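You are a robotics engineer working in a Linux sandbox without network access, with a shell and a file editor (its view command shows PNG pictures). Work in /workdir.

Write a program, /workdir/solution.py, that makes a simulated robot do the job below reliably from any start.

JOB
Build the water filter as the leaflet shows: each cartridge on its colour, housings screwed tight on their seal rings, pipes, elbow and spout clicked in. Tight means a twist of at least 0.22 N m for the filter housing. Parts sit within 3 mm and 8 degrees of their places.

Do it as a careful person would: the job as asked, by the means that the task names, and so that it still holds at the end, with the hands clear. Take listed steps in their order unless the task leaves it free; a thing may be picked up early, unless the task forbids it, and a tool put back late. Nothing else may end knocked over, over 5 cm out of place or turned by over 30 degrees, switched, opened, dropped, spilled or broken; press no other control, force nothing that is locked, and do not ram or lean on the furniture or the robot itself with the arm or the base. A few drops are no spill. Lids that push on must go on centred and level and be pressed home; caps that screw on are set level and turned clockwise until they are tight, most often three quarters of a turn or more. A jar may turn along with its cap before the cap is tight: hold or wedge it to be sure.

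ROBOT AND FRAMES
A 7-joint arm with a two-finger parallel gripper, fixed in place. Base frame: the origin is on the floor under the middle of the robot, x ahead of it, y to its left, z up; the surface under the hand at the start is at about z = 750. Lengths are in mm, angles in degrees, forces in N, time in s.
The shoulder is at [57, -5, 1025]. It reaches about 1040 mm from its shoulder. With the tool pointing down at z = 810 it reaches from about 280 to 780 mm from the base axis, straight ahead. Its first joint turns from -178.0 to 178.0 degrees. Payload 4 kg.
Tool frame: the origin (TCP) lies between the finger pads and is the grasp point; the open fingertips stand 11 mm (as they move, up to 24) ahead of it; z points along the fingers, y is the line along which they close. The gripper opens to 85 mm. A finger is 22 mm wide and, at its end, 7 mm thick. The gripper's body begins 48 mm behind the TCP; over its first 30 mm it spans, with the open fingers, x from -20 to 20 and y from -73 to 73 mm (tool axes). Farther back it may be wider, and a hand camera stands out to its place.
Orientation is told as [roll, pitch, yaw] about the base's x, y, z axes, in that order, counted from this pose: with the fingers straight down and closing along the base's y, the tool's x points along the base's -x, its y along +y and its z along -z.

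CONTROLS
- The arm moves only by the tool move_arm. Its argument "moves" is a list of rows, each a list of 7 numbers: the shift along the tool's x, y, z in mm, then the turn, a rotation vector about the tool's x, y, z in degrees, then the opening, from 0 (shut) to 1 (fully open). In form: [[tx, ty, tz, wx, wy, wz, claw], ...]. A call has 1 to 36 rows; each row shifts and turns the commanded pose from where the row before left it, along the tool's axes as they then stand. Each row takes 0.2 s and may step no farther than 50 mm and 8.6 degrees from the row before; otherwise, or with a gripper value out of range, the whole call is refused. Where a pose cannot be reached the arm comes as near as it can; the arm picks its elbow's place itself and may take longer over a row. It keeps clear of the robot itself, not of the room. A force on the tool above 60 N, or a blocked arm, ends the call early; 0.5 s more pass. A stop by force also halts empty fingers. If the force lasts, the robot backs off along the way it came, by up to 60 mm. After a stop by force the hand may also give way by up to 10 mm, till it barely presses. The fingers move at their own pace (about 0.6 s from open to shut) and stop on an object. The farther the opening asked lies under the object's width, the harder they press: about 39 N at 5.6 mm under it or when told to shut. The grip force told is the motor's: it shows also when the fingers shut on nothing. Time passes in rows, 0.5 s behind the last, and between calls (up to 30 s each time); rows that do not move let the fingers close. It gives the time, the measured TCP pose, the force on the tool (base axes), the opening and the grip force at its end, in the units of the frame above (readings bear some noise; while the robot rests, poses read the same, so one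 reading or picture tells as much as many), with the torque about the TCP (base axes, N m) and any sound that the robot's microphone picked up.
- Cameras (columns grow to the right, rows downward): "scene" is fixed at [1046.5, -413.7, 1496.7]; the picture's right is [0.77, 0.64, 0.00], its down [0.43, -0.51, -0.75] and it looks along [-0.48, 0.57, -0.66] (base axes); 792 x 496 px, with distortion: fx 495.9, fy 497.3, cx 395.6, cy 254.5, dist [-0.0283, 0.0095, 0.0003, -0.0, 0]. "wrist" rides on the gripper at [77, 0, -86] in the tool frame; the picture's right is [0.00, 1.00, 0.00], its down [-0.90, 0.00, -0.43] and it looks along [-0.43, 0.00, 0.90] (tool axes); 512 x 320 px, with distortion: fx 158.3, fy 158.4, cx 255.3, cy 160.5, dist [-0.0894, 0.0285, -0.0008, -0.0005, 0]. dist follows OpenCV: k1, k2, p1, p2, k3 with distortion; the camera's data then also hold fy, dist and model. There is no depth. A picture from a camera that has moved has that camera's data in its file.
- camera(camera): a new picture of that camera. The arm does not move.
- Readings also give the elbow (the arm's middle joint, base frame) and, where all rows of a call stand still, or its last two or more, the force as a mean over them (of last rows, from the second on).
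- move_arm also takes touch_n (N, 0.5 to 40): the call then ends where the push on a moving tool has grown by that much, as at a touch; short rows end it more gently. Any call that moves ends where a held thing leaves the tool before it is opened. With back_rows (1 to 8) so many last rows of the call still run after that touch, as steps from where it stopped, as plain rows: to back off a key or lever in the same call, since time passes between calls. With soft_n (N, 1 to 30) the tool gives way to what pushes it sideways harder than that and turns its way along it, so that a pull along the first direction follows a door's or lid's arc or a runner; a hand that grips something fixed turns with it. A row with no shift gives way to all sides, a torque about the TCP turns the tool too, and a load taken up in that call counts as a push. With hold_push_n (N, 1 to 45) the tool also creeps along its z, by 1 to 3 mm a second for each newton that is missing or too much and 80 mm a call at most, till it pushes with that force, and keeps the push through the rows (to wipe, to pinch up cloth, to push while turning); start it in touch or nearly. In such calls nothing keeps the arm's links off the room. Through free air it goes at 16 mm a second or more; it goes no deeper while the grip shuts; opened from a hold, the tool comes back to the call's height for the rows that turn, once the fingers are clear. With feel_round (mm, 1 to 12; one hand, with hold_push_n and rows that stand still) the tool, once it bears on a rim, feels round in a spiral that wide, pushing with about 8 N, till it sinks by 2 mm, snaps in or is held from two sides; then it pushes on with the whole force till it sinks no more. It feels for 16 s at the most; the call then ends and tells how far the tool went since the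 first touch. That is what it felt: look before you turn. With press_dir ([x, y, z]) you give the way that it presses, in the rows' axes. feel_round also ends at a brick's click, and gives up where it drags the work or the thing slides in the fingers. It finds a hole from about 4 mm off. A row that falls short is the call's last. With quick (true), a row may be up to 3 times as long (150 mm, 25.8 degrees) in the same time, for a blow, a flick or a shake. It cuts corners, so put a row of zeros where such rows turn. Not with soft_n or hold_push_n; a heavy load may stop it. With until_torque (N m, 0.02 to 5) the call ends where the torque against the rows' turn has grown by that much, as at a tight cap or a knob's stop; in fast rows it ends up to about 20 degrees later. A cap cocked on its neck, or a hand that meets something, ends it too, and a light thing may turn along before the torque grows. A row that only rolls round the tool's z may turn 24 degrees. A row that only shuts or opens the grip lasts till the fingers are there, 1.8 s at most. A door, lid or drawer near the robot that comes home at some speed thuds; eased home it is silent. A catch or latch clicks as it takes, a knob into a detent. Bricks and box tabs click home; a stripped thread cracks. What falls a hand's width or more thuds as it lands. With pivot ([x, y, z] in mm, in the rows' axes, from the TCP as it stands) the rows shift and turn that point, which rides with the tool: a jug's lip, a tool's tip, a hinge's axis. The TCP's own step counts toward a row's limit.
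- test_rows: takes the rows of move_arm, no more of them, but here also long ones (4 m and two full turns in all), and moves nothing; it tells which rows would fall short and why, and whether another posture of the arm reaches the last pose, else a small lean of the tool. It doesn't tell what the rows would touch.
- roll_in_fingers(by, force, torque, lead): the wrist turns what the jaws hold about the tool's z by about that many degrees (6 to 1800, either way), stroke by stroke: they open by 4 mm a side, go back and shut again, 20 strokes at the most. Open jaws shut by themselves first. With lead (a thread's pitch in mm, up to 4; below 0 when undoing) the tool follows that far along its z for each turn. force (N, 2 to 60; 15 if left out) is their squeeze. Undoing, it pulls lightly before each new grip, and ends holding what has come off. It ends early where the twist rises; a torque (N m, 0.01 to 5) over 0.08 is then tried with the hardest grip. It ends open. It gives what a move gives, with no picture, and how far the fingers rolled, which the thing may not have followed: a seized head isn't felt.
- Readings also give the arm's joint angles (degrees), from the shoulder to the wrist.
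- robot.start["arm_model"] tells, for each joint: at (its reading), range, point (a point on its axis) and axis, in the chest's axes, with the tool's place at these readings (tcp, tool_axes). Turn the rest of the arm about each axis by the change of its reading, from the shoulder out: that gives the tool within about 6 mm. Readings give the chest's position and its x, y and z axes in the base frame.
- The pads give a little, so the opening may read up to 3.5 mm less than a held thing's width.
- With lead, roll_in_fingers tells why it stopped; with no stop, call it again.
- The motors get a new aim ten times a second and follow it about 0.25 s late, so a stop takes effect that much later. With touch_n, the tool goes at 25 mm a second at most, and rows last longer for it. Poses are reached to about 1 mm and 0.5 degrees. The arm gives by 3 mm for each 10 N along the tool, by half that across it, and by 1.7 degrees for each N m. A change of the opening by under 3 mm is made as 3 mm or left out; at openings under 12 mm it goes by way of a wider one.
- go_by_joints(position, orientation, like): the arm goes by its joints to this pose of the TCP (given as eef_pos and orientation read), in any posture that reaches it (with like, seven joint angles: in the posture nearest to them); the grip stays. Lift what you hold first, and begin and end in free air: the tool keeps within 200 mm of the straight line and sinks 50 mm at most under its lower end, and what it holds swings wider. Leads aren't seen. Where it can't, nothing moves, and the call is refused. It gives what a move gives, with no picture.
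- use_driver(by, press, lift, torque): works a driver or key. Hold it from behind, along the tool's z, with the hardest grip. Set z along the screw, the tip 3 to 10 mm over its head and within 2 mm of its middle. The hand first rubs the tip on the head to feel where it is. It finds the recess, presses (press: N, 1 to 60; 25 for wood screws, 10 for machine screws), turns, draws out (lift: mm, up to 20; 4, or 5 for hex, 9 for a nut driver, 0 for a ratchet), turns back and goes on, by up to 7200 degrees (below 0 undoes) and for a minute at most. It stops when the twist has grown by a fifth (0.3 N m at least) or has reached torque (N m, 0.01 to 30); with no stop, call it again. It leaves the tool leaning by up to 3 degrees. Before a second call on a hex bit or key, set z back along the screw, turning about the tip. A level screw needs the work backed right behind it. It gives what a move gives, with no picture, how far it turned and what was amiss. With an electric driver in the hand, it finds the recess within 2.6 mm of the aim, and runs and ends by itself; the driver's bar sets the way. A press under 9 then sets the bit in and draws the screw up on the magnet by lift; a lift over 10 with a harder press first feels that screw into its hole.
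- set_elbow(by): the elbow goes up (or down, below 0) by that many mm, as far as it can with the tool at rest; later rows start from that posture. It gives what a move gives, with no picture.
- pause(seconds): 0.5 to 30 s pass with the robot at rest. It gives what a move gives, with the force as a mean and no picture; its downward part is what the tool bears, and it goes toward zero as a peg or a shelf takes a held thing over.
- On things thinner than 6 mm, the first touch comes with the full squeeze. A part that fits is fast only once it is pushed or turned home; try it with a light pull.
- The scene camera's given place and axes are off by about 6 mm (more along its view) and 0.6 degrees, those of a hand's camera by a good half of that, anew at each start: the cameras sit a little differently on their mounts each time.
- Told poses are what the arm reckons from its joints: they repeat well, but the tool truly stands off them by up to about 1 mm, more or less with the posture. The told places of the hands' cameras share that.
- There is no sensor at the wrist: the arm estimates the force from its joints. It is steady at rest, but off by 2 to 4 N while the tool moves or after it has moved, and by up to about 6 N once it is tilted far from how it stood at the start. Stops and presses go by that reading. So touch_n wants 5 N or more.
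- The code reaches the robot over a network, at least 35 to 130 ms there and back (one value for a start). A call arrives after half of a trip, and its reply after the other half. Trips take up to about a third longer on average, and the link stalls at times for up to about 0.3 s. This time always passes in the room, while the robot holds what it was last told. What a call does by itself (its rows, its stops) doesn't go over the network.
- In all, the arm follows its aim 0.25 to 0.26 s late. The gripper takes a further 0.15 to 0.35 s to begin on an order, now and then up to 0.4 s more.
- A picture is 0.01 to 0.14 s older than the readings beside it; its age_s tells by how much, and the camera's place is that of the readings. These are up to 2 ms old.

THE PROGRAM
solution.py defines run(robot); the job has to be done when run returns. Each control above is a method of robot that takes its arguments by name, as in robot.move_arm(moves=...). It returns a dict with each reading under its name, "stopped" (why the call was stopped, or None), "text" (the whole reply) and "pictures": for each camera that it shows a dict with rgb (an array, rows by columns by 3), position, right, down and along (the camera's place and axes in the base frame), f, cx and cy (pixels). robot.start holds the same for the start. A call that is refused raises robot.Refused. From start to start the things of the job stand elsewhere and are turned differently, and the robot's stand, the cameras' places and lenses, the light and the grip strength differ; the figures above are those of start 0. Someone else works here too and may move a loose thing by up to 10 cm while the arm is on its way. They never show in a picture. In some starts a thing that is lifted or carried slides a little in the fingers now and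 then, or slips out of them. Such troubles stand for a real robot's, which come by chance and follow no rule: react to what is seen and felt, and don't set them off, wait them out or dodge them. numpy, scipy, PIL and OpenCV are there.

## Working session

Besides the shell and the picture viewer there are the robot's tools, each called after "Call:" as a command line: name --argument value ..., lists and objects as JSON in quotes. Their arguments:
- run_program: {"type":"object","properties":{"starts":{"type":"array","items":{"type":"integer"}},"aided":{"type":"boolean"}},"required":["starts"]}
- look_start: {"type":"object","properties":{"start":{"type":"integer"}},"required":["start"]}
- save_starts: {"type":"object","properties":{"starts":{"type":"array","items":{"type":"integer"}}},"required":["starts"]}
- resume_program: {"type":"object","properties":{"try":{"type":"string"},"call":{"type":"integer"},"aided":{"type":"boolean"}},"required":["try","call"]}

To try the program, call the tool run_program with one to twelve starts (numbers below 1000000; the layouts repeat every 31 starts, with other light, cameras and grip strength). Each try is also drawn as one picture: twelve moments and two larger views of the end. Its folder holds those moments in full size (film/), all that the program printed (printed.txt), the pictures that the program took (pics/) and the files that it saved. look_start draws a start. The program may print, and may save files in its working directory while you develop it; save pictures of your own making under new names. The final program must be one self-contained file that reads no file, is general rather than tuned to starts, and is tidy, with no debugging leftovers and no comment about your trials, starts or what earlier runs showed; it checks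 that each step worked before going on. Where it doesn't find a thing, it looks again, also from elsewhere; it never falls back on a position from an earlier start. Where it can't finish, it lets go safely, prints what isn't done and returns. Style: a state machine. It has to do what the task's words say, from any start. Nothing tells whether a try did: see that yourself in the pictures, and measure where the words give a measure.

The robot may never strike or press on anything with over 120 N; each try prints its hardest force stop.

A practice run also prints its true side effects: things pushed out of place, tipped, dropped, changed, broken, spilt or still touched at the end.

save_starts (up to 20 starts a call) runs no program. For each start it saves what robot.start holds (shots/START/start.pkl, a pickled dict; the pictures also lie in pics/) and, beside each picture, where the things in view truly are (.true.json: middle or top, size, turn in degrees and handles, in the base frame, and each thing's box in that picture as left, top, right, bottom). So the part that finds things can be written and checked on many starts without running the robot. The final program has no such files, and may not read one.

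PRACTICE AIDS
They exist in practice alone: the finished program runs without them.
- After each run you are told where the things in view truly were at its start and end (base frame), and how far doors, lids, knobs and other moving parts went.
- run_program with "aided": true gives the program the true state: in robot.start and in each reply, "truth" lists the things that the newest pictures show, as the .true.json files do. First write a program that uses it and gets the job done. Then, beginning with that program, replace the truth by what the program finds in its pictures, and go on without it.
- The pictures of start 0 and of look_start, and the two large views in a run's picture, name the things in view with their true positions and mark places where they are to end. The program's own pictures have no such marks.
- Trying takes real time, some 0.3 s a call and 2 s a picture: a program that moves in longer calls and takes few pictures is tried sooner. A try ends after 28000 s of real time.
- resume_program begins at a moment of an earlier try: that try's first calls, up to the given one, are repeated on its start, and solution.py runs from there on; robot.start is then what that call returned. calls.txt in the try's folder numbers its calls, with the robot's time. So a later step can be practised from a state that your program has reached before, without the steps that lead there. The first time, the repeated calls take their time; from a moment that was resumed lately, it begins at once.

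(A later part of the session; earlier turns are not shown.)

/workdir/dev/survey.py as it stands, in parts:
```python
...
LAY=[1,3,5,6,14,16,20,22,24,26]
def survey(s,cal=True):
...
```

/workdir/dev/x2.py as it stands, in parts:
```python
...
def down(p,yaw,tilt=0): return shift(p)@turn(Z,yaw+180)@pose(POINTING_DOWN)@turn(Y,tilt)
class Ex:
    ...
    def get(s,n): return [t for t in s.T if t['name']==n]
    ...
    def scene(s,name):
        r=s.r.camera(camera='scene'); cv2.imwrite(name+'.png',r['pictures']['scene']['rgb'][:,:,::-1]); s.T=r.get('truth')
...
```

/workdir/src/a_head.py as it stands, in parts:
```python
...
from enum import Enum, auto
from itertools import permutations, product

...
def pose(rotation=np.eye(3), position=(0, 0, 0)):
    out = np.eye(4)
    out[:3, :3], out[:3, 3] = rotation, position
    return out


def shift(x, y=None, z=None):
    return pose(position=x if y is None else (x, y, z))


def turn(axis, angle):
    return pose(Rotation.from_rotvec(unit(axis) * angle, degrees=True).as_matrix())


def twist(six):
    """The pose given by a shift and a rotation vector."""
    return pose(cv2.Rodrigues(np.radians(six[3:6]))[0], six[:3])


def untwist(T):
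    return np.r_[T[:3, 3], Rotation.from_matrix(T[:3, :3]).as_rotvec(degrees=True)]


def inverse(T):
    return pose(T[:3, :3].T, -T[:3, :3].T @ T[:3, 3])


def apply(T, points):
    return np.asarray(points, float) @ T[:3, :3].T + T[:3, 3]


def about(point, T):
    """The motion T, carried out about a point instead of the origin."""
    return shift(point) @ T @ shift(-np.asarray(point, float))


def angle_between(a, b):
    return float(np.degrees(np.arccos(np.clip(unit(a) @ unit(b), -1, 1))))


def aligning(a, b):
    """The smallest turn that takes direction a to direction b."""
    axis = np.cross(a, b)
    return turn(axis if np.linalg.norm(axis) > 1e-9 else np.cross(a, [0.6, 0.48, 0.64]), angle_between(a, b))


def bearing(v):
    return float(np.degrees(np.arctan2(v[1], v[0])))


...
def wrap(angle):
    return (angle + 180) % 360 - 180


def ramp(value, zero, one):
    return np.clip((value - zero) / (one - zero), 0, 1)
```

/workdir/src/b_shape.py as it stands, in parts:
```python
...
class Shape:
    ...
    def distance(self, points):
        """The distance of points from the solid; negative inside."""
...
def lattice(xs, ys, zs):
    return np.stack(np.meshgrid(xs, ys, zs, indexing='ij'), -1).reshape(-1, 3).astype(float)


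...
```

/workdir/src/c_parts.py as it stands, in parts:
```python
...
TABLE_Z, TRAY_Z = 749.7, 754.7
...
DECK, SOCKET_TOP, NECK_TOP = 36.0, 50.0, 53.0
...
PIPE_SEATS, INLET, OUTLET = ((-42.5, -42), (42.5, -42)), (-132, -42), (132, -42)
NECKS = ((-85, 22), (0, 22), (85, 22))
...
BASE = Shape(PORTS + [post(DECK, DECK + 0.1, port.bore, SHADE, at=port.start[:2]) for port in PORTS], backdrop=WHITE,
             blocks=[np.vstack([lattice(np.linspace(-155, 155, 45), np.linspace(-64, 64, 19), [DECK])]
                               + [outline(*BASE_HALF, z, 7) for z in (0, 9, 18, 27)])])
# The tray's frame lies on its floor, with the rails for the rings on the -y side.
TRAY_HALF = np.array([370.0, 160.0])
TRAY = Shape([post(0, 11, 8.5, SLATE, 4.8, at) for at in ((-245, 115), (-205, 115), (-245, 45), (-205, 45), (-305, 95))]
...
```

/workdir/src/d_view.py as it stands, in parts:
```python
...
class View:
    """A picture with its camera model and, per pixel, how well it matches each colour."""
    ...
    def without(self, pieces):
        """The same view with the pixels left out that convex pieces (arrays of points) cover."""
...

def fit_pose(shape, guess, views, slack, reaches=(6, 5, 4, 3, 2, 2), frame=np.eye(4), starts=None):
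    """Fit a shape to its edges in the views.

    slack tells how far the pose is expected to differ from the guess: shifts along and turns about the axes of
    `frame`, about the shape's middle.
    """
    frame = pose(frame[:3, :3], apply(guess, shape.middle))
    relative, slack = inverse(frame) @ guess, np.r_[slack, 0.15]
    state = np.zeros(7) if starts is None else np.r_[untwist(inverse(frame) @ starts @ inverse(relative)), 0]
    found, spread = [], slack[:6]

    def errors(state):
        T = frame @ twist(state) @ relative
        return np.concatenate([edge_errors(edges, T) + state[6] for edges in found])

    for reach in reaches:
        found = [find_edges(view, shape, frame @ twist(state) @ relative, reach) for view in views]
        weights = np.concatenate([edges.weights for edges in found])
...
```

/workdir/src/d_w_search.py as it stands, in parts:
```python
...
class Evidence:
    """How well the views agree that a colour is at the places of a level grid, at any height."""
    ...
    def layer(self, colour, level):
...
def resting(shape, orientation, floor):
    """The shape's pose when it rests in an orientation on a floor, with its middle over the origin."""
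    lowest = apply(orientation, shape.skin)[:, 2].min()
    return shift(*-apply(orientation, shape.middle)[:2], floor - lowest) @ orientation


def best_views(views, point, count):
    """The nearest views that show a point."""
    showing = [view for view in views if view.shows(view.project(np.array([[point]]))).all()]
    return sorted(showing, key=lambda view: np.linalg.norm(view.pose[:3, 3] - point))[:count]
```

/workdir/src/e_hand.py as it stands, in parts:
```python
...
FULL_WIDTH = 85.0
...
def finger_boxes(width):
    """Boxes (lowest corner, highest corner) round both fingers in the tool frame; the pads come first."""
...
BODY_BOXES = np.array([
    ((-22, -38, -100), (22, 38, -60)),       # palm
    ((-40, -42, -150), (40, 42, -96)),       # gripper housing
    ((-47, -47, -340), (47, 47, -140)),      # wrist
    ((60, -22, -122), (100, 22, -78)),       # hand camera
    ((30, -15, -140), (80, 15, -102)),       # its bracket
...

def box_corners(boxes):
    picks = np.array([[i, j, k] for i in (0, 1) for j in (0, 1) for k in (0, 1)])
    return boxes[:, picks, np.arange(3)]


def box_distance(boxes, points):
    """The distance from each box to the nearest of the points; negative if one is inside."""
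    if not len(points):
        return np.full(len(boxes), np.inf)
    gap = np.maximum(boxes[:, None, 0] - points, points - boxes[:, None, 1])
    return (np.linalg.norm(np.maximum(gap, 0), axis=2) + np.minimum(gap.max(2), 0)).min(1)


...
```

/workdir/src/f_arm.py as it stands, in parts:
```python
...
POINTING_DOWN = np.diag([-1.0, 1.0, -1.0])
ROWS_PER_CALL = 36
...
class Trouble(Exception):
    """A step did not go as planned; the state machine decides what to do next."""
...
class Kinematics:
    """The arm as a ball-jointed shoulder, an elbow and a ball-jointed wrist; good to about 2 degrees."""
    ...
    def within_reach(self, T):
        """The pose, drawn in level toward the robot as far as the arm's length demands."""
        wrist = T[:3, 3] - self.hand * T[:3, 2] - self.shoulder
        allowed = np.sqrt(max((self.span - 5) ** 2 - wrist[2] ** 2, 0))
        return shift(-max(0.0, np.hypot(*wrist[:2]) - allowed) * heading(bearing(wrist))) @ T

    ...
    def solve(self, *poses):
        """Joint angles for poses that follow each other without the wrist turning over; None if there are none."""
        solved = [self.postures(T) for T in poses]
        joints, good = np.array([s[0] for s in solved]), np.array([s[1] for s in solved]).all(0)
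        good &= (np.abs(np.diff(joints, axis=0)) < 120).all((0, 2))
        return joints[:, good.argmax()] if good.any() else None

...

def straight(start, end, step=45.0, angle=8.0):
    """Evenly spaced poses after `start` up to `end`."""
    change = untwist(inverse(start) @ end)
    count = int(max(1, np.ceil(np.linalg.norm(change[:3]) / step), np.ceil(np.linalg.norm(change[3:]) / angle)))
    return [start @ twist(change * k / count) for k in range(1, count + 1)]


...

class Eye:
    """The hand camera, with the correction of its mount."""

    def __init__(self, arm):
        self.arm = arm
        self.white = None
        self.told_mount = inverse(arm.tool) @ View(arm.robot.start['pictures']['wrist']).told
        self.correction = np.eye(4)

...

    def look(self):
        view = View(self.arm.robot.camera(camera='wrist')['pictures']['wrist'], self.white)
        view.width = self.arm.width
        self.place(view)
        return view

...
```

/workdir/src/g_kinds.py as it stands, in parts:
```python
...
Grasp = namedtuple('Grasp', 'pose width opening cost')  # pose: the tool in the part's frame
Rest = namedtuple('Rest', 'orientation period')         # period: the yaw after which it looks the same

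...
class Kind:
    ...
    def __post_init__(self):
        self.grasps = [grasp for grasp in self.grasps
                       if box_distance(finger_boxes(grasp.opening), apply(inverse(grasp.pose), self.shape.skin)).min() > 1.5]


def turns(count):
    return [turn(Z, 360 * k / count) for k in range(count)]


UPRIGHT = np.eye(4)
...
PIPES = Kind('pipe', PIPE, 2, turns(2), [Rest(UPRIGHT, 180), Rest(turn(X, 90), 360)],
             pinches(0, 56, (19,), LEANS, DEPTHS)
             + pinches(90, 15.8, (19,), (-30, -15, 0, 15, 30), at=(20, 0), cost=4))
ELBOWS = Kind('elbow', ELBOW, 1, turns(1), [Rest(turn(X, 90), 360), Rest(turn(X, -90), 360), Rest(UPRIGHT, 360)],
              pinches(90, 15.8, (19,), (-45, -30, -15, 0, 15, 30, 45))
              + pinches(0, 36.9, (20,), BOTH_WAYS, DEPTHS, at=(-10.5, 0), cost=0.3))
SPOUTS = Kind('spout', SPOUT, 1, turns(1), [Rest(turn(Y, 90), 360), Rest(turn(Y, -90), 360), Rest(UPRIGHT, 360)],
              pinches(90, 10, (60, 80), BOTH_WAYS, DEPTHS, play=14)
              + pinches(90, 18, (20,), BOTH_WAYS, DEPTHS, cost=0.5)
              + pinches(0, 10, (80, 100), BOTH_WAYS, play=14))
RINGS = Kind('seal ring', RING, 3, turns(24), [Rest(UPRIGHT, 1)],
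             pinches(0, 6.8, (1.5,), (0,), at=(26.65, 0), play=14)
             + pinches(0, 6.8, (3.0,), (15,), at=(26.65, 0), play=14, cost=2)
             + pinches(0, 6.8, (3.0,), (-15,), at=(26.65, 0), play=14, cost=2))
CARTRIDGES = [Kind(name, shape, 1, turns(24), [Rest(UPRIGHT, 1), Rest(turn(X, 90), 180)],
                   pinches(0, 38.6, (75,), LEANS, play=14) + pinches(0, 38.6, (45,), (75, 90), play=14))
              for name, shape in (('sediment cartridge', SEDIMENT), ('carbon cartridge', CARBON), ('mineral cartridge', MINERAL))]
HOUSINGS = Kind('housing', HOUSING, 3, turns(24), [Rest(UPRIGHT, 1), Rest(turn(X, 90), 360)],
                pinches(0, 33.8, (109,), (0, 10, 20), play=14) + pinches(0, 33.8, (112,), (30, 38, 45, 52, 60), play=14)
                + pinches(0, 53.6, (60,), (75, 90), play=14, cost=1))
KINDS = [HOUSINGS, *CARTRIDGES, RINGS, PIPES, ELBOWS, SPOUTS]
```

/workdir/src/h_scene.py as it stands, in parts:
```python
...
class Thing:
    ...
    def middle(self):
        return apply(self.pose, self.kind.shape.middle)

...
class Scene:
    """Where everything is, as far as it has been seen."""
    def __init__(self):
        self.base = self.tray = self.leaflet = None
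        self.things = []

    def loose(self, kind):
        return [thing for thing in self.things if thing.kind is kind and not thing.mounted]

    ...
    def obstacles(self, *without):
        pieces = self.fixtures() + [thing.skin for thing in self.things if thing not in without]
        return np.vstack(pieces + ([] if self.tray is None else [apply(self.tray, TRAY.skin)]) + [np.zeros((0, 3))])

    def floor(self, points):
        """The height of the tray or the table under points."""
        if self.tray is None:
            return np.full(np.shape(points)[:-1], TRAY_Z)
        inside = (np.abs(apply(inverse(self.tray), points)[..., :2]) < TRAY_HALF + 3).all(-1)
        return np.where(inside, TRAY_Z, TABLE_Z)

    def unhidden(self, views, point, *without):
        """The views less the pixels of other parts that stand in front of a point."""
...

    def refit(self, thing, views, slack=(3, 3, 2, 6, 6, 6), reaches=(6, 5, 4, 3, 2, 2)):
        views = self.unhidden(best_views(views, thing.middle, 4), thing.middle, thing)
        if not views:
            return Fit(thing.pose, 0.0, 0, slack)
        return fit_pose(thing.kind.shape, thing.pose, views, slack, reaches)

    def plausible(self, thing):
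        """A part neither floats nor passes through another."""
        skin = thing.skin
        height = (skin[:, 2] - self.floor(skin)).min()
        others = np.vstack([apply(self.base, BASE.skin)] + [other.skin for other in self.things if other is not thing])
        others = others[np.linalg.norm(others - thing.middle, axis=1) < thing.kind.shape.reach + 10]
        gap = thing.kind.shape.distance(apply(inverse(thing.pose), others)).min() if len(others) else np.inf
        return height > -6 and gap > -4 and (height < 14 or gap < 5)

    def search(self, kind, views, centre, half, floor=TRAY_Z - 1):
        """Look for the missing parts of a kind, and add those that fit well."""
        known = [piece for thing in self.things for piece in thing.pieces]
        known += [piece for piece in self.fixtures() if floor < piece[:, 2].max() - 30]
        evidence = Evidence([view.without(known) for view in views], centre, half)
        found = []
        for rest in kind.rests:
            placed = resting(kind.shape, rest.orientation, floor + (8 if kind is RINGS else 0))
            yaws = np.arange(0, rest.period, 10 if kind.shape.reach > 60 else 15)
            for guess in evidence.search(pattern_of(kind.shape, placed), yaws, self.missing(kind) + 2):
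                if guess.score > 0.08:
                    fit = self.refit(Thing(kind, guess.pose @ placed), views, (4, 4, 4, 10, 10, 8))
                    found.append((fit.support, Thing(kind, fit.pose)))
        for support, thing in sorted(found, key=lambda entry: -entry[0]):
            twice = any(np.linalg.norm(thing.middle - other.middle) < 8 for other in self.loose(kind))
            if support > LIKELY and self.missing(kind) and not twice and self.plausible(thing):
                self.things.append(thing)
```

```bash
cd /workdir
python3 - <<'E'
p='src/d_view.py'; s=open(p).read()
a=s.index("def fit_pose"); b=s.index("    found, spread = [], slack[:6]")
s=s[:a]+'''def fit_pose(shape, guess, views, slack, reaches=(6, 5, 4, 3, 2, 2), frame=None, nudge=np.zeros(6)):
    """Fit a shape to its edges in the views.

    slack tells how far the pose is expected to differ from the guess: shifts along and turns about the axes of
    `frame` (by default level, at the shape's middle). The search begins `nudge` away from the guess.
    """
    frame = shift(apply(guess, shape.middle)) if frame is None else frame
    relative, slack = inverse(frame) @ guess, np.r_[slack, 0.15]
    state = np.r_[nudge, 0.0]  # the last entry is how much wider than the shape its picture is, in pixels
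'''+s[b:]
open(p,'w').write(s)

p='src/e_hand.py'; s=open(p).read()
s=s.replace('''def box_corners(boxes):''','''def hand_boxes(width):
    return np.vstack([finger_boxes(width), BODY_BOXES])


BOX_MARGINS = np.repeat([1.0, 2.0, 3.0, 4.0, 5.0, 8.0], [2, 2, 2, 2, 2, len(BODY_BOXES)])


def box_corners(boxes):''')
open(p,'w').write(s)

p='src/f_arm.py'; s=open(p).read()
a=s.index("def straight("); b=s.index("class Eye:")
s=s[:a]+'''def straight(start, end, step=40.0, angle=7.5):
    """Evenly spaced poses after `start` up to `end`."""
    change = untwist(inverse(start) @ end)
    count = int(max(1, np.ceil(np.linalg.norm(change[:3]) / step), np.ceil(np.linalg.norm(change[3:]) / angle)))
    return [start @ twist(change * k / count) for k in range(1, count + 1)]


def pointing(position, azimuth, lean=0.0):
    """The tool pointing down with its camera toward a bearing, and with its fingers leaning that way."""
    return shift(position) @ turn(Z, azimuth + 180) @ pose(POINTING_DOWN) @ turn(Y, lean)


def raised(T, height):
    return shift(0, 0, height) @ T


def backed(T, distance):
    return T @ shift(0, 0, -distance)


class Arm:
    """Moves the tool through poses and keeps the latest readings."""

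    STIFFNESS = 1.7  # N for each mm that a move goes on after a touch

    def __init__(self, robot):
        self.robot = robot
        self.kinematics = Kinematics(robot.start)
        self.sounds, self.opening = '', FULL_WIDTH
        self.read(robot.start)

    def read(self, reply):
        rotation = Rotation.from_euler('xyz', reply['orientation'], degrees=True).as_matrix()
        self.tool = pose(rotation @ POINTING_DOWN, reply['eef_pos'])
        self.joints = np.array(reply['joint angles'], float)
        self.force = np.array(reply.get('mean force', reply['wrist_force']), float)
        self.torque = np.array(reply['wrist_torque'], float)
        self.width, self.stopped = reply['grip_width'], reply['stopped']
        self.sounds += str(reply.get('heard', ''))

    def follow(self, poses, rest=0, **options):
        """Pass through the poses and stand still for some rows; tells whether nothing stopped the arm."""
        poses = list(poses) + list(poses[-1:]) * rest
        for first in range(0, len(poses), ROWS_PER_CALL):
            chunk = poses[first:first + ROWS_PER_CALL]
            rows = [[*untwist(inverse(a) @ b).tolist(), self.opening / FULL_WIDTH] for a, b in zip([self.tool, *chunk], chunk)]
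            self.read(self.robot.move_arm(moves=rows, **options))
            miss = untwist(inverse(chunk[-1]) @ self.tool)
            if self.stopped or np.linalg.norm(miss[:3]) > 8 or np.linalg.norm(miss[3:]) > 3:
                return False
            if first + ROWS_PER_CALL < len(poses):
                return self.follow(straight(self.tool, poses[ROWS_PER_CALL]) + poses[ROWS_PER_CALL + 1:], **options)
        return True

    def move(self, target, step=40.0, rest=0, **options):
        return self.follow(straight(self.tool, target, step), rest, **options)

    def rise(self, height, **options):
        return self.move(raised(self.tool, height), **options)

    def settle(self, target, **options):
        """Move to a pose and work off what error remains."""
        for _ in range(4):
            if not self.move(target, rest=1, **options):
                return False
            miss = untwist(inverse(target) @ self.tool)
            if np.linalg.norm(miss[:3]) < 0.35 and np.linalg.norm(miss[3:]) < 0.2:
                break
        return True

    def set_opening(self, width):
        self.opening = float(np.clip(width, 0, FULL_WIDTH))
        self.follow([self.tool])

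    def pause(self, seconds=0.5):
        self.read(self.robot.pause(seconds=seconds))

    def unload(self, free_force, keep=1.0):
        """Ease off a downward push, given the upward force read in free air."""
        for _ in range(4):
            self.pause()
            push = self.force[2] - free_force
            if push < keep + 2:
                return
            self.rise((push - keep) / self.STIFFNESS * 0.7, step=4)

    def go_by_joints(self, target, joints):
        angles = Rotation.from_matrix(target[:3, :3] @ POINTING_DOWN).as_euler('xyz', degrees=True)
        try:
            self.read(self.robot.go_by_joints(position=target[:3, 3].tolist(), orientation=angles.tolist(), like=joints.tolist()))
        except self.robot.Refused:
            return False
        return not self.stopped


'''+s[b:]
s=s.replace('''        poses = list(poses) + list(poses[-1:]) * rest
        for first in range(0, len(poses), ROWS_PER_CALL):
            chunk = poses[first:first + ROWS_PER_CALL]
            rows = [[*untwist(inverse(a) @ b).tolist(), self.opening / FULL_WIDTH] for a, b in zip([self.tool, *chunk], chunk)]
            self.read(self.robot.move_arm(moves=rows, **options))
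            miss = untwist(inverse(chunk[-1]) @ self.tool)
            if self.stopped or np.linalg.norm(miss[:3]) > 8 or np.linalg.norm(miss[3:]) > 3:
                return False
            if first + ROWS_PER_CALL < len(poses):
                return self.follow(straight(self.tool, poses[ROWS_PER_CALL]) + poses[ROWS_PER_CALL + 1:], **options)
        return True
''','''        poses = poses + poses[-1:] * rest
        while poses:
            poses = straight(self.tool, poses[0], 48, 8.4) + poses[1:]
            chunk, poses = poses[:ROWS_PER_CALL], poses[ROWS_PER_CALL:]
            rows = [[*untwist(inverse(a) @ b).tolist(), self.opening / FULL_WIDTH] for a, b in zip([self.tool, *chunk], chunk)]
            self.read(self.robot.move_arm(moves=rows, **options))
            miss = untwist(inverse(chunk[-1]) @ self.tool)
            if self.stopped or np.linalg.norm(miss[:3]) > 10 or np.linalg.norm(miss[3:]) > 4:
                return False
        return True
''')
s=s.replace('''    def look(self):
        view = View(self.arm.robot.camera(camera='wrist')['pictures']['wrist'], self.white)
''','''    def look(self):
        self.arm.pause()
        view = View(self.arm.robot.camera(camera='wrist')['pictures']['wrist'], self.white)
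''')
open(p,'w').write(s)

p='src/g_kinds.py'; s=open(p).read()
s=s.replace("Rest = namedtuple('Rest', 'orientation period')         # period: the yaw after which it looks the same",
"Rest = namedtuple('Rest', 'orientation period stable', defaults=[True])  # period: the yaw after which it looks the same")
s=s.replace("Rest(UPRIGHT, 360)]","Rest(UPRIGHT, 360, False)]").replace("Rest(turn(X, 90), 180)]","Rest(turn(X, 90), 180, False)]")
s=s.replace("[Rest(UPRIGHT, 1), Rest(turn(X, 90), 360)]","[Rest(UPRIGHT, 1), Rest(turn(X, 90), 360, False)]")
s=s.replace('''                       if box_distance(finger_boxes(grasp.opening), apply(inverse(grasp.pose), self.shape.skin)).min() > 1.5]
''','''                       if box_distance(finger_boxes(grasp.opening), apply(inverse(grasp.pose), self.shape.skin)).min() > 1.5]

    @property
    def round(self):
        return len(self.twins) > 2
''')
open(p,'w').write(s)

p='src/h_scene.py'; s=open(p).read()
s=s.replace('''        self.things = []
''','''        self.things = []
        self.ground = np.zeros((0, 3))  # places where the tray or the table has been seen
''',1)
s=s.replace('''    def refit(self, thing''','''    def map_ground(self, views):
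        """Note the places on and beside the tray where there is a surface to put things on."""
        places = apply(self.tray, lattice(np.arange(-500, 501, 20), np.arange(-130, 251, 20), [0]))
        evidence = Evidence(views, self.tray[:3, 3], 640, 5.0)
        seen = cv2.blur(evidence.layer(GROUND, round(TRAY_Z / evidence.LEVEL)), (19, 19))
        i, j = np.rint((places[:, :2] - evidence.corner) / evidence.step).astype(int).T
        places[:, 2] = self.floor(places)
        self.ground = places[(places[:, 2] == TRAY_Z) | (seen[i, j] > 0.75)]

    def move_base(self, new):
        for thing in self.things:
            if thing.mounted:
                thing.pose = new @ inverse(self.base) @ thing.pose
        self.base = new

    def refit_base(self, views, hidden=()):
        """Fit the base anew, looking past the parts on and round it."""
        hidden = list(hidden) + [piece for thing in self.things for piece in thing.pieces if piece[:, 2].max() > TRAY_Z + DECK]
        return fit_pose(BASE, self.base, [view.without(hidden) for view in views], [3, 3, 0.5, 0.15, 0.15, 1.5])

    def refit(self, thing''')
s=s.replace('''    def plausible(self, thing):''','''    def measure(self, thing, views):
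        """Fit a loose part anew; if it rests on a known surface, that sets its height."""
        fit = self.refit(thing, views)
        shape, T = thing.kind.shape, fit.pose
        for rest in thing.kind.rests:
            up = T[:3, :3] @ rest.orientation[2, :3]
            if angle_between(up, Z) < 3.5 and thing.kind is not SPOUTS:
                T = about(apply(T, shape.middle), aligning(up, Z)) @ T
        skin = apply(T, shape.skin)
        height = (skin[:, 2] - self.floor(skin)).min()
        excess = min((height - level for level in ((0, RAIL_TOP) if thing.kind is RINGS else (0,))), key=abs)
        if abs(excess) < 4:
            resting_fit = self.refit(Thing(thing.kind, raised(T, -excess)), views, (3, 3, 0.1, 0.2, 0.2, 4), (3, 2, 2), thing)
            if resting_fit.support > fit.support - 0.12:
                return resting_fit._replace(support=max(fit.support, resting_fit.support))
        return fit

    def plausible(self, thing):''')
s=s.replace('''    def refit(self, thing, views, slack=(3, 3, 2, 6, 6, 6), reaches=(6, 5, 4, 3, 2, 2)):
        views = self.unhidden(best_views(views, thing.middle, 4), thing.middle, thing)''','''    def refit(self, thing, views, slack=(3, 3, 2, 6, 6, 6), reaches=(6, 5, 4, 3, 2, 2), same=None):
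        views = self.unhidden(best_views(views, thing.middle, 4), thing.middle, thing, same)''')
s=s.replace("floor + (8 if kind is RINGS else 0)","floor + (RAIL_TOP if kind is RINGS else 0)")
open(p,'w').write(s)
p='src/c_parts.py'; s=open(p).read()
s=s.replace("TRAY_HALF = np.array([370.0, 160.0])","TRAY_HALF, RAIL_TOP = np.array([370.0, 160.0]), 9.4")
open(p,'w').write(s)
E
cat > src/i_plan.py <<'E'
# ---------------------------------------------------------------------------------------------- planning

SAFE_Z = TRAY_Z + 145  # the hand and its load travel above this height, and so above every loose part
STAND_OFF = 45.0       # the hand comes at a grasp along its fingers from this far
HORIZON = 20.0         # gaps wider than this count as free
REGRASP, CLEARING = 3.0, 3.5  # the costs of putting a part down to take it anew, and of moving another out of the way

Load = namedtuple('Load', 'shape pose')  # pose: the part in the tool frame
Place = namedtuple('Place', 'pose rise entry final', defaults=[20.0, 0.0, False])  # entry: the height where it meets its seat
Hold = namedtuple('Hold', 'cost twin')
Transfer = namedtuple('Transfer', 'cost thing grasp twin place')
NO_HOLD, NO_TRANSFER = Hold(np.inf, None), Transfer(np.inf, None, None, None, None)


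class Room:
    """The free space round the hand and its load."""

    def __init__(self, scene, kinematics, *without):
        self.scene, self.kinematics = scene, kinematics
        self.points = scene.obstacles(*without)

    def hand_gap(self, tool, width):
        """How much room the hand has to spare; negative if it is too near to something."""
        boxes = hand_boxes(width)
        corners = apply(tool, box_corners(boxes))
        gaps = (corners[..., 2] - self.scene.floor(corners)).min(1)
        if (gaps > BOX_MARGINS).all():
            near = apply(inverse(tool), self.points[self.points[:, 2] > corners[..., 2].min() - HORIZON])
            near = near[((near > boxes[:, 0].min(0) - HORIZON) & (near < boxes[:, 1].max(0) + HORIZON)).all(1)]
            gaps = np.minimum(gaps, box_distance(boxes, near))
        return min((gaps - BOX_MARGINS).min(), HORIZON)

    def part_gap(self, shape, T):
        near = self.points[np.linalg.norm(self.points - apply(T, shape.middle), axis=1) < shape.reach + HORIZON]
        return min(shape.distance(apply(inverse(T), near)).min(), HORIZON) if len(near) else HORIZON

    def above(self, tool, width, load=None, extra=0.0):
        """The pose raised to the travelling height, and drawn in if it is then out of reach."""
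        points = box_corners(hand_boxes(width)).reshape(-1, 3)
        if load:
            points = np.vstack([points, apply(load.pose, load.shape.skin[::5])])
        return self.kinematics.within_reach(raised(tool, max(0.0, SAFE_Z - apply(tool, points)[:, 2].min()) + extra))

    def overhead(self, tool, width, load=None):
        """The same, but raised further where something tall is near."""
        for extra in range(0, 240, 15):
            high = self.above(tool, width, load, extra)
            if self.hand_gap(high, width) > 10 and not (load and self.part_gap(load.shape, high @ load.pose) < 8):
                return high
        raise Trouble('there is no free way')

    def access(self, tool, grasp, rise):
        """The cost of taking or leaving a part with the tool there: open along the fingers, and upward with the part."""
        gap = self.hand_gap(tool, grasp.opening)
        if gap < 0:
            return np.inf
        back, lifted = backed(tool, STAND_OFF), raised(tool, rise)
        high_back, high = self.above(back, grasp.opening), self.above(lifted, grasp.width)
        if self.kinematics.solve(high_back, back, tool, lifted, high) is None:
            return np.inf
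        for T in straight(tool, back, 23) + straight(back, high_back) + straight(tool, lifted, 35) + straight(lifted, high):
            gap = min(gap, self.hand_gap(T, grasp.opening))
            if gap < 0:
                return np.inf
        return 1.5 * float(ramp(gap, 4, 0))

    def hold(self, kind, place, grasp):
        """The cheapest of the twin ways to hold a part at a place by a grasp."""
        options = []
        for twin in kind.twins:
            tool = place.pose @ twin @ grasp.pose
            stretch = self.kinematics.stretch(np.array([tool, raised(tool, place.rise)])).max()
            lean = angle_between(tool[:3, 2], -Z)
            joints = self.kinematics.solve(tool) if lean < 70 and stretch < self.kinematics.span else None
            if joints is not None:
                strain = ramp(stretch, self.kinematics.span - 25, self.kinematics.span) + abs(joints[0, 2]) / 60
                options.append(Hold((lean / 45) ** 2 + 0.7 * (joints[0, 6] / 160) ** 2 + strain, twin))
        best = NO_HOLD
        for cost, twin in sorted(options, key=lambda option: option.cost):
            if cost < best.cost:
                cost += self.access(place.pose @ twin @ grasp.pose, grasp, place.rise)
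                best = Hold(cost, twin) if cost < best.cost else best
        return best

    def free_spots(self, kind, count, away_from=None):
        """The roomiest places, well apart, where a part can be put down."""
        spots = self.scene.ground
        spots = spots[(np.abs(np.hypot(*spots[:, :2].T) - 540) < 180)]
        if away_from is not None:
            spots = spots[np.linalg.norm(spots[:, :2] - away_from[:2], axis=1) > 190]
        tall = self.points[self.points[:, 2] > TRAY_Z + 12]
        room = np.minimum(KDTree(tall[:, :2]).query(spots[:, :2])[0], 140)
        flat = KDTree(self.points[:, :2]).query(spots[:, :2])[0]
        room = np.where(flat > min(kind.shape.reach + 6, 45), room + 0.2 * np.minimum(flat, 80), 0)
        chosen = []
        while len(chosen) < count and room.size and room.max() > 50:
            chosen.append(spots[room.argmax()])
            room[np.linalg.norm(spots - chosen[-1], axis=1) < 90] = 0
        return chosen

    def parking_places(self, kind, count, away_from=None):
        places = []
        for spot, rest in product(self.free_spots(kind, count, away_from), kind.rests):
            for yaw in np.arange(0, rest.period, 45) if rest.stable else ():
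                T = shift(*spot[:2], 0) @ turn(Z, yaw) @ resting(kind.shape, rest.orientation, spot[2])
                if self.part_gap(kind.shape, T) > 4:
                    places.append(Place(T))
        return places


def where_it_is(thing):
    """A loose part's place; a round part is spun so that one of its grasps closes level."""
    T = thing.pose
    return Place(T @ turn(Z, np.degrees(np.arctan2(-T[2, 0], T[2, 1]))) if thing.kind.round else T, 40.0 if thing.kind is SPOUTS else 20.0)


class Planner:
    """Chooses the next transfer that brings a part nearer to its goal: directly, by way of a new grasp, or after
    another part has been moved out of the way."""

    def __init__(self, scene, kinematics):
        self.scene, self.kinematics = scene, kinematics

    def onward(self, room, kind, places, routes, among):
        """For each grasp, the cheapest place to leave the part, if it may be taken anew at one of `places`."""
        better = list(routes)
        for place in places:
            holds = {i: room.hold(kind, place, grasp) for i, grasp in enumerate(kind.grasps) if routes[i][1]}
            cost = min([hold.cost + kind.grasps[i].cost + routes[i][0] for i, hold in holds.items()], default=np.inf) + REGRASP
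            for i in among:
                if cost < better[i][0]:
                    hold = holds.get(i) or room.hold(kind, place, kind.grasps[i])
                    if cost + hold.cost < better[i][0]:
                        better[i] = cost + hold.cost, place._replace(pose=place.pose @ hold.twin)
        return better

    @staticmethod
    def direct(room, kind, place):
        holds = [room.hold(kind, place, grasp) for grasp in kind.grasps]
        return [(cost, None if twin is None else place._replace(pose=place.pose @ twin)) for cost, twin in holds]

    def starts(self, thing, *without):
        room, place = Room(self.scene, self.kinematics, thing, *without), where_it_is(thing)
        spin = inverse(thing.pose) @ place.pose
        holds = [room.hold(thing.kind, place, grasp) for grasp in thing.kind.grasps]
        return [hold if hold.twin is None else hold._replace(twin=spin @ hold.twin) for hold in holds]

    @staticmethod
    def cheapest(thing, starts, routes, doubts):
        options = [Transfer(hold.cost + grasp.cost + cost + doubts.get(id(grasp), 0), thing, grasp, hold.twin, place)
                   for grasp, hold, (cost, place) in zip(thing.kind.grasps, starts, routes)]
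        return min(options, key=lambda transfer: transfer.cost)

    def aside(self, thing, away_from, doubts):
        """The transfer that takes a part to a free spot."""
        room, starts = Room(self.scene, self.kinematics, thing), self.starts(thing)
        options = [self.cheapest(thing, starts, self.direct(room, thing.kind, place), doubts)
                   for place in room.parking_places(thing.kind, 2, away_from)[::1 if thing.kind.round else 3]]
        return min(options, key=lambda transfer: transfer.cost, default=NO_TRANSFER)

    def plan(self, thing, goal, stations, doubts):
        """doubts: extra costs of grasps that have failed."""
        kind, room = thing.kind, Room(self.scene, self.kinematics, thing)
        starts, routes = self.starts(thing), self.direct(room, kind, goal)
        best = self.cheapest(thing, starts, routes, doubts)
        stations = [place for place in stations if room.part_gap(kind.shape, raised(place.pose, place.entry + 8)) > 5]
        if best.cost > REGRASP + 1.5:
            routes = self.onward(room, kind, stations, routes, range(len(routes)))
            best = self.cheapest(thing, starts, routes, doubts)
        if best.cost > REGRASP + 1.5 + (REGRASP + 1.5) * bool(stations):
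            usable = [i for i, hold in enumerate(starts) if hold.twin is not None]
            best = self.cheapest(thing, starts, self.onward(room, kind, room.parking_places(kind, 3), routes, usable), doubts)
        near = sorted((other for other in self.scene.things if other is not thing and not other.mounted),
                      key=lambda other: np.linalg.norm(other.middle[:2] - thing.middle[:2]))[:4]
        least = min(cost for cost, _ in routes)
        for group in (group for size in (1, 2, 3) for group in combinations(near, size)):
            if best.cost > least + CLEARING * len(group):
                cost = self.cheapest(thing, self.starts(thing, *group), routes, doubts).cost + CLEARING * len(group)
                if cost < best.cost:
                    clearing = min((self.aside(other, thing.middle, doubts) for other in group), key=lambda transfer: transfer.cost)
                    best = clearing._replace(cost=cost + clearing.cost) if cost + clearing.cost < best.cost else best
        return best


E
sed -i 's/^from itertools import permutations, product/from itertools import combinations, permutations, product/' src/a_head.py
cat > dev/t2.py <<'E'
exec(open('/workdir/dev/survey.py').read().split("if __name")[0])
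def load(s):
    d=pickle.load(open(f'dev/scene{s}.pkl','rb')); sc=Scene(); sc.base,sc.tray,sc.leaflet=d['base'],d['tray'],d['leaflet']; sc.things=[Thing(KINDS[k],T) for k,T in d['things']]
    V,B=survey(s); sc.map_ground(V[1:])
    for t in sc.things: t.pose=sc.measure(t,V[1:]).pose
    return sc
for s in [int(a) for a in sys.argv[1:]] or LAY:
    sc=load(s); kin=Kinematics(pickle.load(open(f'shots/{s}/start.pkl','rb'))); P=Planner(sc,kin); o='L%d g%d '%(s,len(sc.ground)); t0=time.time()
    steps=[(PIPES,a,40,25,10) for a in PIPE_SEATS]+[(ELBOWS,INLET,40,25,10)]+[(RINGS,a,51.1,20,1.5) for a in NECKS]+[(k,a,36,35,17) for k,a in zip(CARTRIDGES,NECKS)]+[(HOUSINGS,a,49.6,100,3.4) for a in NECKS]+[(SPOUTS,OUTLET,40,25,10)]
    for kind,at,z,rise,entry in steps:
        goal=Place(sc.base@shift(*at,z),rise,entry,True)
        st=[Place(sc.base@shift(*at,45)@turn(Z,y),25,5) for y in range(30,360,30)] if kind in(ELBOWS,SPOUTS) else []
        th=None
        for n in range(6):
            tr=min((P.plan(t,goal,st,{}) for t in ([th] if th else sc.loose(kind)[:1])),key=lambda t:t.cost)
            th=th or sc.loose(kind)[0]
            if not np.isfinite(tr.cost): o+=kind.name[:3]+':NONE '; th.pose=goal.pose; th.mounted=True; break
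            a=tr.thing.pose@tr.twin@tr.grasp.pose; b=tr.place.pose@tr.grasp.pose
            o+='%s%s(%.1f w%d %d>%d) '%(tr.thing.kind.name[:3],'' if tr.place.final else '-sock' if tr.place.entry else '-park',tr.cost,tr.grasp.width,angle_between(a[:3,2],-Z),angle_between(b[:3,2],-Z)) if tr.cost>2.5 or not tr.place.final or n else ''
            tr.thing.pose=tr.place.pose
            if tr.place.final: tr.thing.mounted=True; tr.thing.pose=sc.base@shift(*at,{RINGS:36,HOUSINGS:40.5}.get(kind,z)); break
    print(o,'t%.0f'%(time.time()-t0),flush=True)
E
(python3 dev/t2.py 1 3 5 6 14 > /tmp/a.txt 2>&1 &  python3 dev/t2.py 16 20 22 24 26 > /tmp/b.txt 2>&1; wait); cat /tmp/a.txt /tmp/b.txt
```

```text
L1 g896 elb:NONE sea(3.7 w6 15>15) sea(3.7 w6 15>15) sea(3.7 w6 15>15) spo:NONE  t9
L3 g879 pip:NONE elb-park(12.7 w36 20>14) elb-sock(7.5 w36 44>44) elb(0.3 w15 0>0) sea(3.8 w6 15>14) sea(3.7 w6 15>14) sea(3.8 w6 15>14) spo-sock(7.3 w10 33>59) spo(0.2 w10 0>0)  t25
L5 g884 pip-park(9.5 w56 0>0) pip(4.5 w56 59>29) elb:NONE sea(3.9 w6 14>15) sea(4.1 w6 15>15) sea(4.0 w6 14>15)  t18
L6 g910 elb-sock(8.3 w36 53>44) elb(0.3 w15 0>0) sea(3.9 w6 15>14) sea(3.7 w6 14>15) sea(4.2 w6 14>15) spo:NONE  t24
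L14 g898 pip(6.5 w56 28>59) elb-sock(8.2 w36 51>44) elb(0.3 w15 0>0) sea(3.7 w6 15>14) sea(3.8 w6 15>14) sea(3.8 w6 15>14) spo-sock(6.1 w10 28>59) spo(0.1 w10 0>0)  t22
L16 g889 pip(5.0 w15 15>15) elb:NONE sea(3.8 w6 15>14) sea(3.8 w6 15>14) sea(3.8 w6 15>14) spo:NONE  t24
L20 g899 elb:NONE sea(3.9 w6 14>15) sea(3.9 w6 14>15) sea(4.1 w6 14>14) spo-sock(7.8 w18 33>59) spo(0.4 w10 0>0)  t18
L22 g892 elb-park(12.7 w36 6>0) elb-sock(7.3 w36 29>59) elb(0.3 w15 0>0) sea(3.8 w6 15>14) sea(3.7 w6 15>14) sea(3.7 w6 15>14) spo:NONE  t24
L24 g905 elb:NONE sea(3.7 w6 15>14) sea(3.8 w6 15>14) sea(3.7 w6 15>14) spo:NONE  t22
L26 g910 min-park(4.9 w38 0>0) pip(1.4 w56 30>30) sed-park(11.9 w38 0>0) elb-sock(8.4 w36 36>59) elb(0.3 w15 0>0) sea(3.8 w6 14>15) sea(3.9 w6 15>14) sea(3.8 w6 14>15) spo:NONE  t33
```

```bash
cd /workdir; cat > dev/t3.py <<'E'
exec(open('/workdir/dev/t2.py').read().split("for s in [int")[0])
def desc(g): return 'w%d/%d'%(g.width,angle_between(g.pose[:3,2],-Z))
for s in [int(a) for a in sys.argv[2:]]:
    sc=load(s); kin=Kinematics(pickle.load(open(f'shots/{s}/start.pkl','rb'))); P=Planner(sc,kin)
    kind={'e':ELBOWS,'s':SPOUTS,'p':PIPES}[sys.argv[1]]
    for t in sc.loose(kind):
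        others=[o for o in sc.things if o is not t]; room=Room(sc,kin,t,*others); sk=t.skin
        print('L',s,'at',apply(inverse(sc.tray),t.middle).round(),'r %d'%np.hypot(*t.middle[:2]),'z axis az %d el %d'%(wrap(bearing(t.pose[:3,2])-bearing(t.middle)),90-angle_between(t.pose[:3,2],Z)),'up',t.pose[2,:3].round(2),'low %.1f'%(sk[:,2]-sc.floor(sk)).min())
        o=''
        for g,h in zip(kind.grasps,P.starts(t,*others)):
            T=t.pose@g.pose; ln=angle_between(T[:3,2],-Z)
            if ln<65 and T[2,0]>-0.3: o+='%s ln%d gap%.1f %s%s| '%(desc(g),ln,room.hand_gap(T,g.opening),'' if kin.solve(T) is not None else 'noIK ','OK' if h.twin is not None else '')
        print(o[:900])
E
python3 dev/t3.py e 1 5 16 20 24; python3 dev/t3.py s 6 24; python3 dev/t3.py p 3
```

```text
L 1 at [-171. -117.   10.] r 531 z axis az -14 el -2 up [-0.09  0.99 -0.05] low 0.0
w36/90 ln5 gap1.5 OK| w36/90 ln5 gap1.5 OK| w36/90 ln5 gap-0.5 | w36/90 ln5 gap-0.5 | w36/90 ln5 gap-4.9 | w36/90 ln5 gap-4.9 | w36/75 ln18 gap1.7 OK| w36/75 ln18 gap-0.5 | w36/75 ln18 gap-4.9 | w36/59 ln32 gap2.0 | w36/59 ln32 gap-0.2 | w36/59 ln32 gap-5.0 | w36/45 ln47 gap1.9 noIK | w36/45 ln47 gap-0.2 noIK | w36/45 ln47 gap-4.9 noIK | w36/29 ln62 gap1.7 noIK | w36/29 ln62 gap-0.4 noIK | w36/29 ln62 gap-5.0 noIK | 
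L 5 at [-338.  144.   10.] r 701 z axis az 164 el -4 up [ 0.06  0.99 -0.08] low 0.1
w36/90 ln5 gap-3.2 | w36/90 ln5 gap-3.2 | w36/90 ln5 gap-3.6 | w36/90 ln5 gap-3.6 | w36/90 ln5 gap-4.4 | w36/90 ln5 gap-4.4 | w36/75 ln19 gap-2.1 | w36/75 ln19 gap-2.9 | w36/75 ln19 gap-4.3 | w36/59 ln34 gap-1.9 | w36/59 ln34 gap-2.4 | w36/59 ln34 gap-4.4 | w36/45 ln49 gap-1.6 | w36/45 ln49 gap-3.6 | w36/45 ln49 gap-4.0 | w36/29 ln64 gap-1.3 | w36/29 ln64 gap-3.4 | w36/29 ln64 gap-8.1 | 
L 16 at [-382.   56.   11.] r 675 z axis az -52 el 2 up [-0.63  0.78  0.04] low -0.0
w15/45 ln62 gap-30.8 noIK | w36/90 ln38 gap-6.7 noIK | w36/90 ln38 gap-6.7 noIK | w36/90 ln38 gap-8.3 noIK | w36/90 ln38 gap-8.3 noIK | w36/90 ln38 gap-11.8 noIK | w36/90 ln38 gap-11.8 noIK | w36/75 ln40 gap-6.1 noIK | w36/75 ln40 gap-6.1 noIK | w36/75 ln40 gap-7.6 noIK | w36/75 ln40 gap-7.6 noIK | w36/75 ln40 gap-11.1 noIK | w36/75 ln40 gap-11.1 noIK | w36/59 ln46 gap-6.6 noIK | w36/59 ln46 gap-8.0 noIK | w36/59 ln46 gap-11.2 noIK | w36/45 ln54 gap-6.8 noIK | w36/45 ln54 gap-8.3 noIK | w36/45 ln54 gap-11.7 noIK | 
L 20 at [-380.  128.    9.] r 724 z axis az 60 el -26 up [ 0.01  0.89 -0.45] low 0.0
w36/90 ln26 gap-0.3 noIK | w36/90 ln26 gap-2.1 noIK | w36/90 ln26 gap-6.2 noIK | w36/75 ln41 gap1.8 noIK | w36/75 ln41 gap-1.9 noIK | w36/75 ln41 gap-5.4 noIK | w36/59 ln56 gap5.6 noIK | w36/59 ln56 gap2.2 noIK | w36/59 ln56 gap-5.3 noIK | 
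L 24 at [-378.  -59.   11.] r 555 z axis az 66 el -35 up [-0.01  0.82 -0.57] low -0.0
w36/90 ln35 gap-1.3 | w36/90 ln35 gap-3.0 | w36/90 ln35 gap-6.7 | w36/75 ln50 gap1.4 | w36/75 ln50 gap-2.7 | w36/75 ln50 gap-5.7 | 
L 6 at [246. 128.  14.] r 808 z axis az 43 el 0 up [ 1.   -0.04  0.  ] low 4.6
w10/29 ln59 gap-49.4 noIK | w10/29 ln59 gap-47.1 noIK | w10/29 ln59 gap-42.1 noIK | w10/45 ln44 gap-47.9 noIK | w10/45 ln44 gap-47.9 noIK | w10/45 ln44 gap-52.9 noIK | w10/59 ln29 gap3.6 noIK | w10/59 ln29 gap4.8 noIK | w10/59 ln29 gap1.0 noIK | w10/75 ln14 gap4.2 noIK | w10/75 ln14 gap4.2 noIK | w10/75 ln14 gap5.5 noIK | w10/75 ln14 gap5.5 noIK | w10/75 ln14 gap1.1 noIK | w10/75 ln14 gap1.1 noIK | w10/90 ln2 gap2.9 noIK | w10/90 ln2 gap2.9 noIK | w10/90 ln2 gap0.9 noIK | w10/90 ln2 gap0.9 noIK | w10/90 ln2 gap-3.5 noIK | w10/90 ln2 gap-3.5 noIK | w10/29 ln59 gap-35.3 noIK | w10/29 ln59 gap-34.7 noIK | w10/45 ln44 gap-53.3 noIK | w10/45 ln44 gap-53.7 noIK | w10/45 ln44 gap-54.0 noIK | w10/59 ln29 gap4.0 noIK | w10/59 ln29 gap-0.0 noIK | w10/59 ln29 gap-4.2 noIK | w10/75 ln14 gap-6.0 noIK | w10/75 ln14 gap1.2 noIK | w10/75 ln14 gap-10.4 noIK | w10/75 ln14 gap0.2 noIK | w10/75 ln14 gap-11.
L 24 at [399. 112.   9.] r 974 z axis az -143 el -3 up [-0.95 -0.3  -0.06] low 0.4
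w10/90 ln17 gap-4.1 noIK | w10/90 ln17 gap-4.1 noIK | w10/90 ln17 gap-6.0 noIK | w10/90 ln17 gap-6.0 noIK | w10/90 ln17 gap-10.3 noIK | w10/90 ln17 gap-10.3 noIK | w10/75 ln25 gap-3.8 noIK | w10/75 ln25 gap-6.0 noIK | w10/75 ln25 gap-10.2 noIK | w10/59 ln37 gap-3.3 noIK | w10/59 ln37 gap-5.4 noIK | w10/59 ln37 gap-10.2 noIK | w10/45 ln50 gap-3.2 noIK | w10/45 ln50 gap-5.2 noIK | w10/45 ln50 gap-9.8 noIK | w10/29 ln64 gap-6.4 noIK | w10/29 ln64 gap-8.4 noIK | w10/29 ln64 gap-12.9 noIK | w10/90 ln17 gap-5.3 noIK | w10/90 ln17 gap-5.3 noIK | w10/90 ln17 gap-7.2 noIK | w10/90 ln17 gap-7.2 noIK | w10/90 ln17 gap-11.5 noIK | w10/90 ln17 gap-11.5 noIK | w10/75 ln25 gap-5.0 noIK | w10/75 ln25 gap-7.2 noIK | w10/75 ln25 gap-11.4 noIK | w10/59 ln37 gap-4.5 noIK | w10/59 ln37 gap-6.6 noIK | w10/59 ln37 gap-11.4 noIK | w10/45 ln50 gap-4.4 noIK | w10/45 ln50 gap-6.4 noIK | w10/45 ln50 gap-11.0 noIK |
L 3 at [-265.  255.   14.] r 795 z axis az 160 el 89 up [0. 0. 1.] low 0.0
w56/0 ln0 gap20.0 noIK | w56/0 ln0 gap20.0 noIK | w56/0 ln0 gap20.0 noIK | w56/0 ln0 gap20.0 noIK | w56/0 ln0 gap20.0 noIK | w56/0 ln0 gap20.0 noIK | w56/14 ln15 gap15.8 OK| w56/14 ln15 gap15.8 OK| w56/14 ln15 gap16.4 OK| w56/14 ln15 gap16.4 OK| w56/14 ln15 gap17.6 OK| w56/14 ln15 gap17.6 OK| w56/29 ln30 gap11.7 OK| w56/29 ln30 gap12.8 OK| w56/29 ln30 gap15.4 OK| w56/45 ln45 gap8.6 OK| w56/45 ln45 gap10.6 OK| w56/45 ln45 gap15.1 OK| w56/59 ln60 gap-2.8 | w56/59 ln60 gap0.3 OK| w56/59 ln60 gap8.8 OK| w15/29 ln30 gap13.8 OK| w15/14 ln15 gap15.8 OK| w15/14 ln15 gap15.8 OK| w15/0 ln0 gap18.5 noIK | w15/0 ln0 gap18.5 noIK | w15/14 ln14 gap14.2 noIK OK| w15/14 ln14 gap14.2 noIK OK| w15/29 ln29 gap2.7 noIK OK| 
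L 3 at [-388.  172.   10.] r 714 z axis az 171 el -1 up [ 0.32  0.95 -0.02] low 0.1
```

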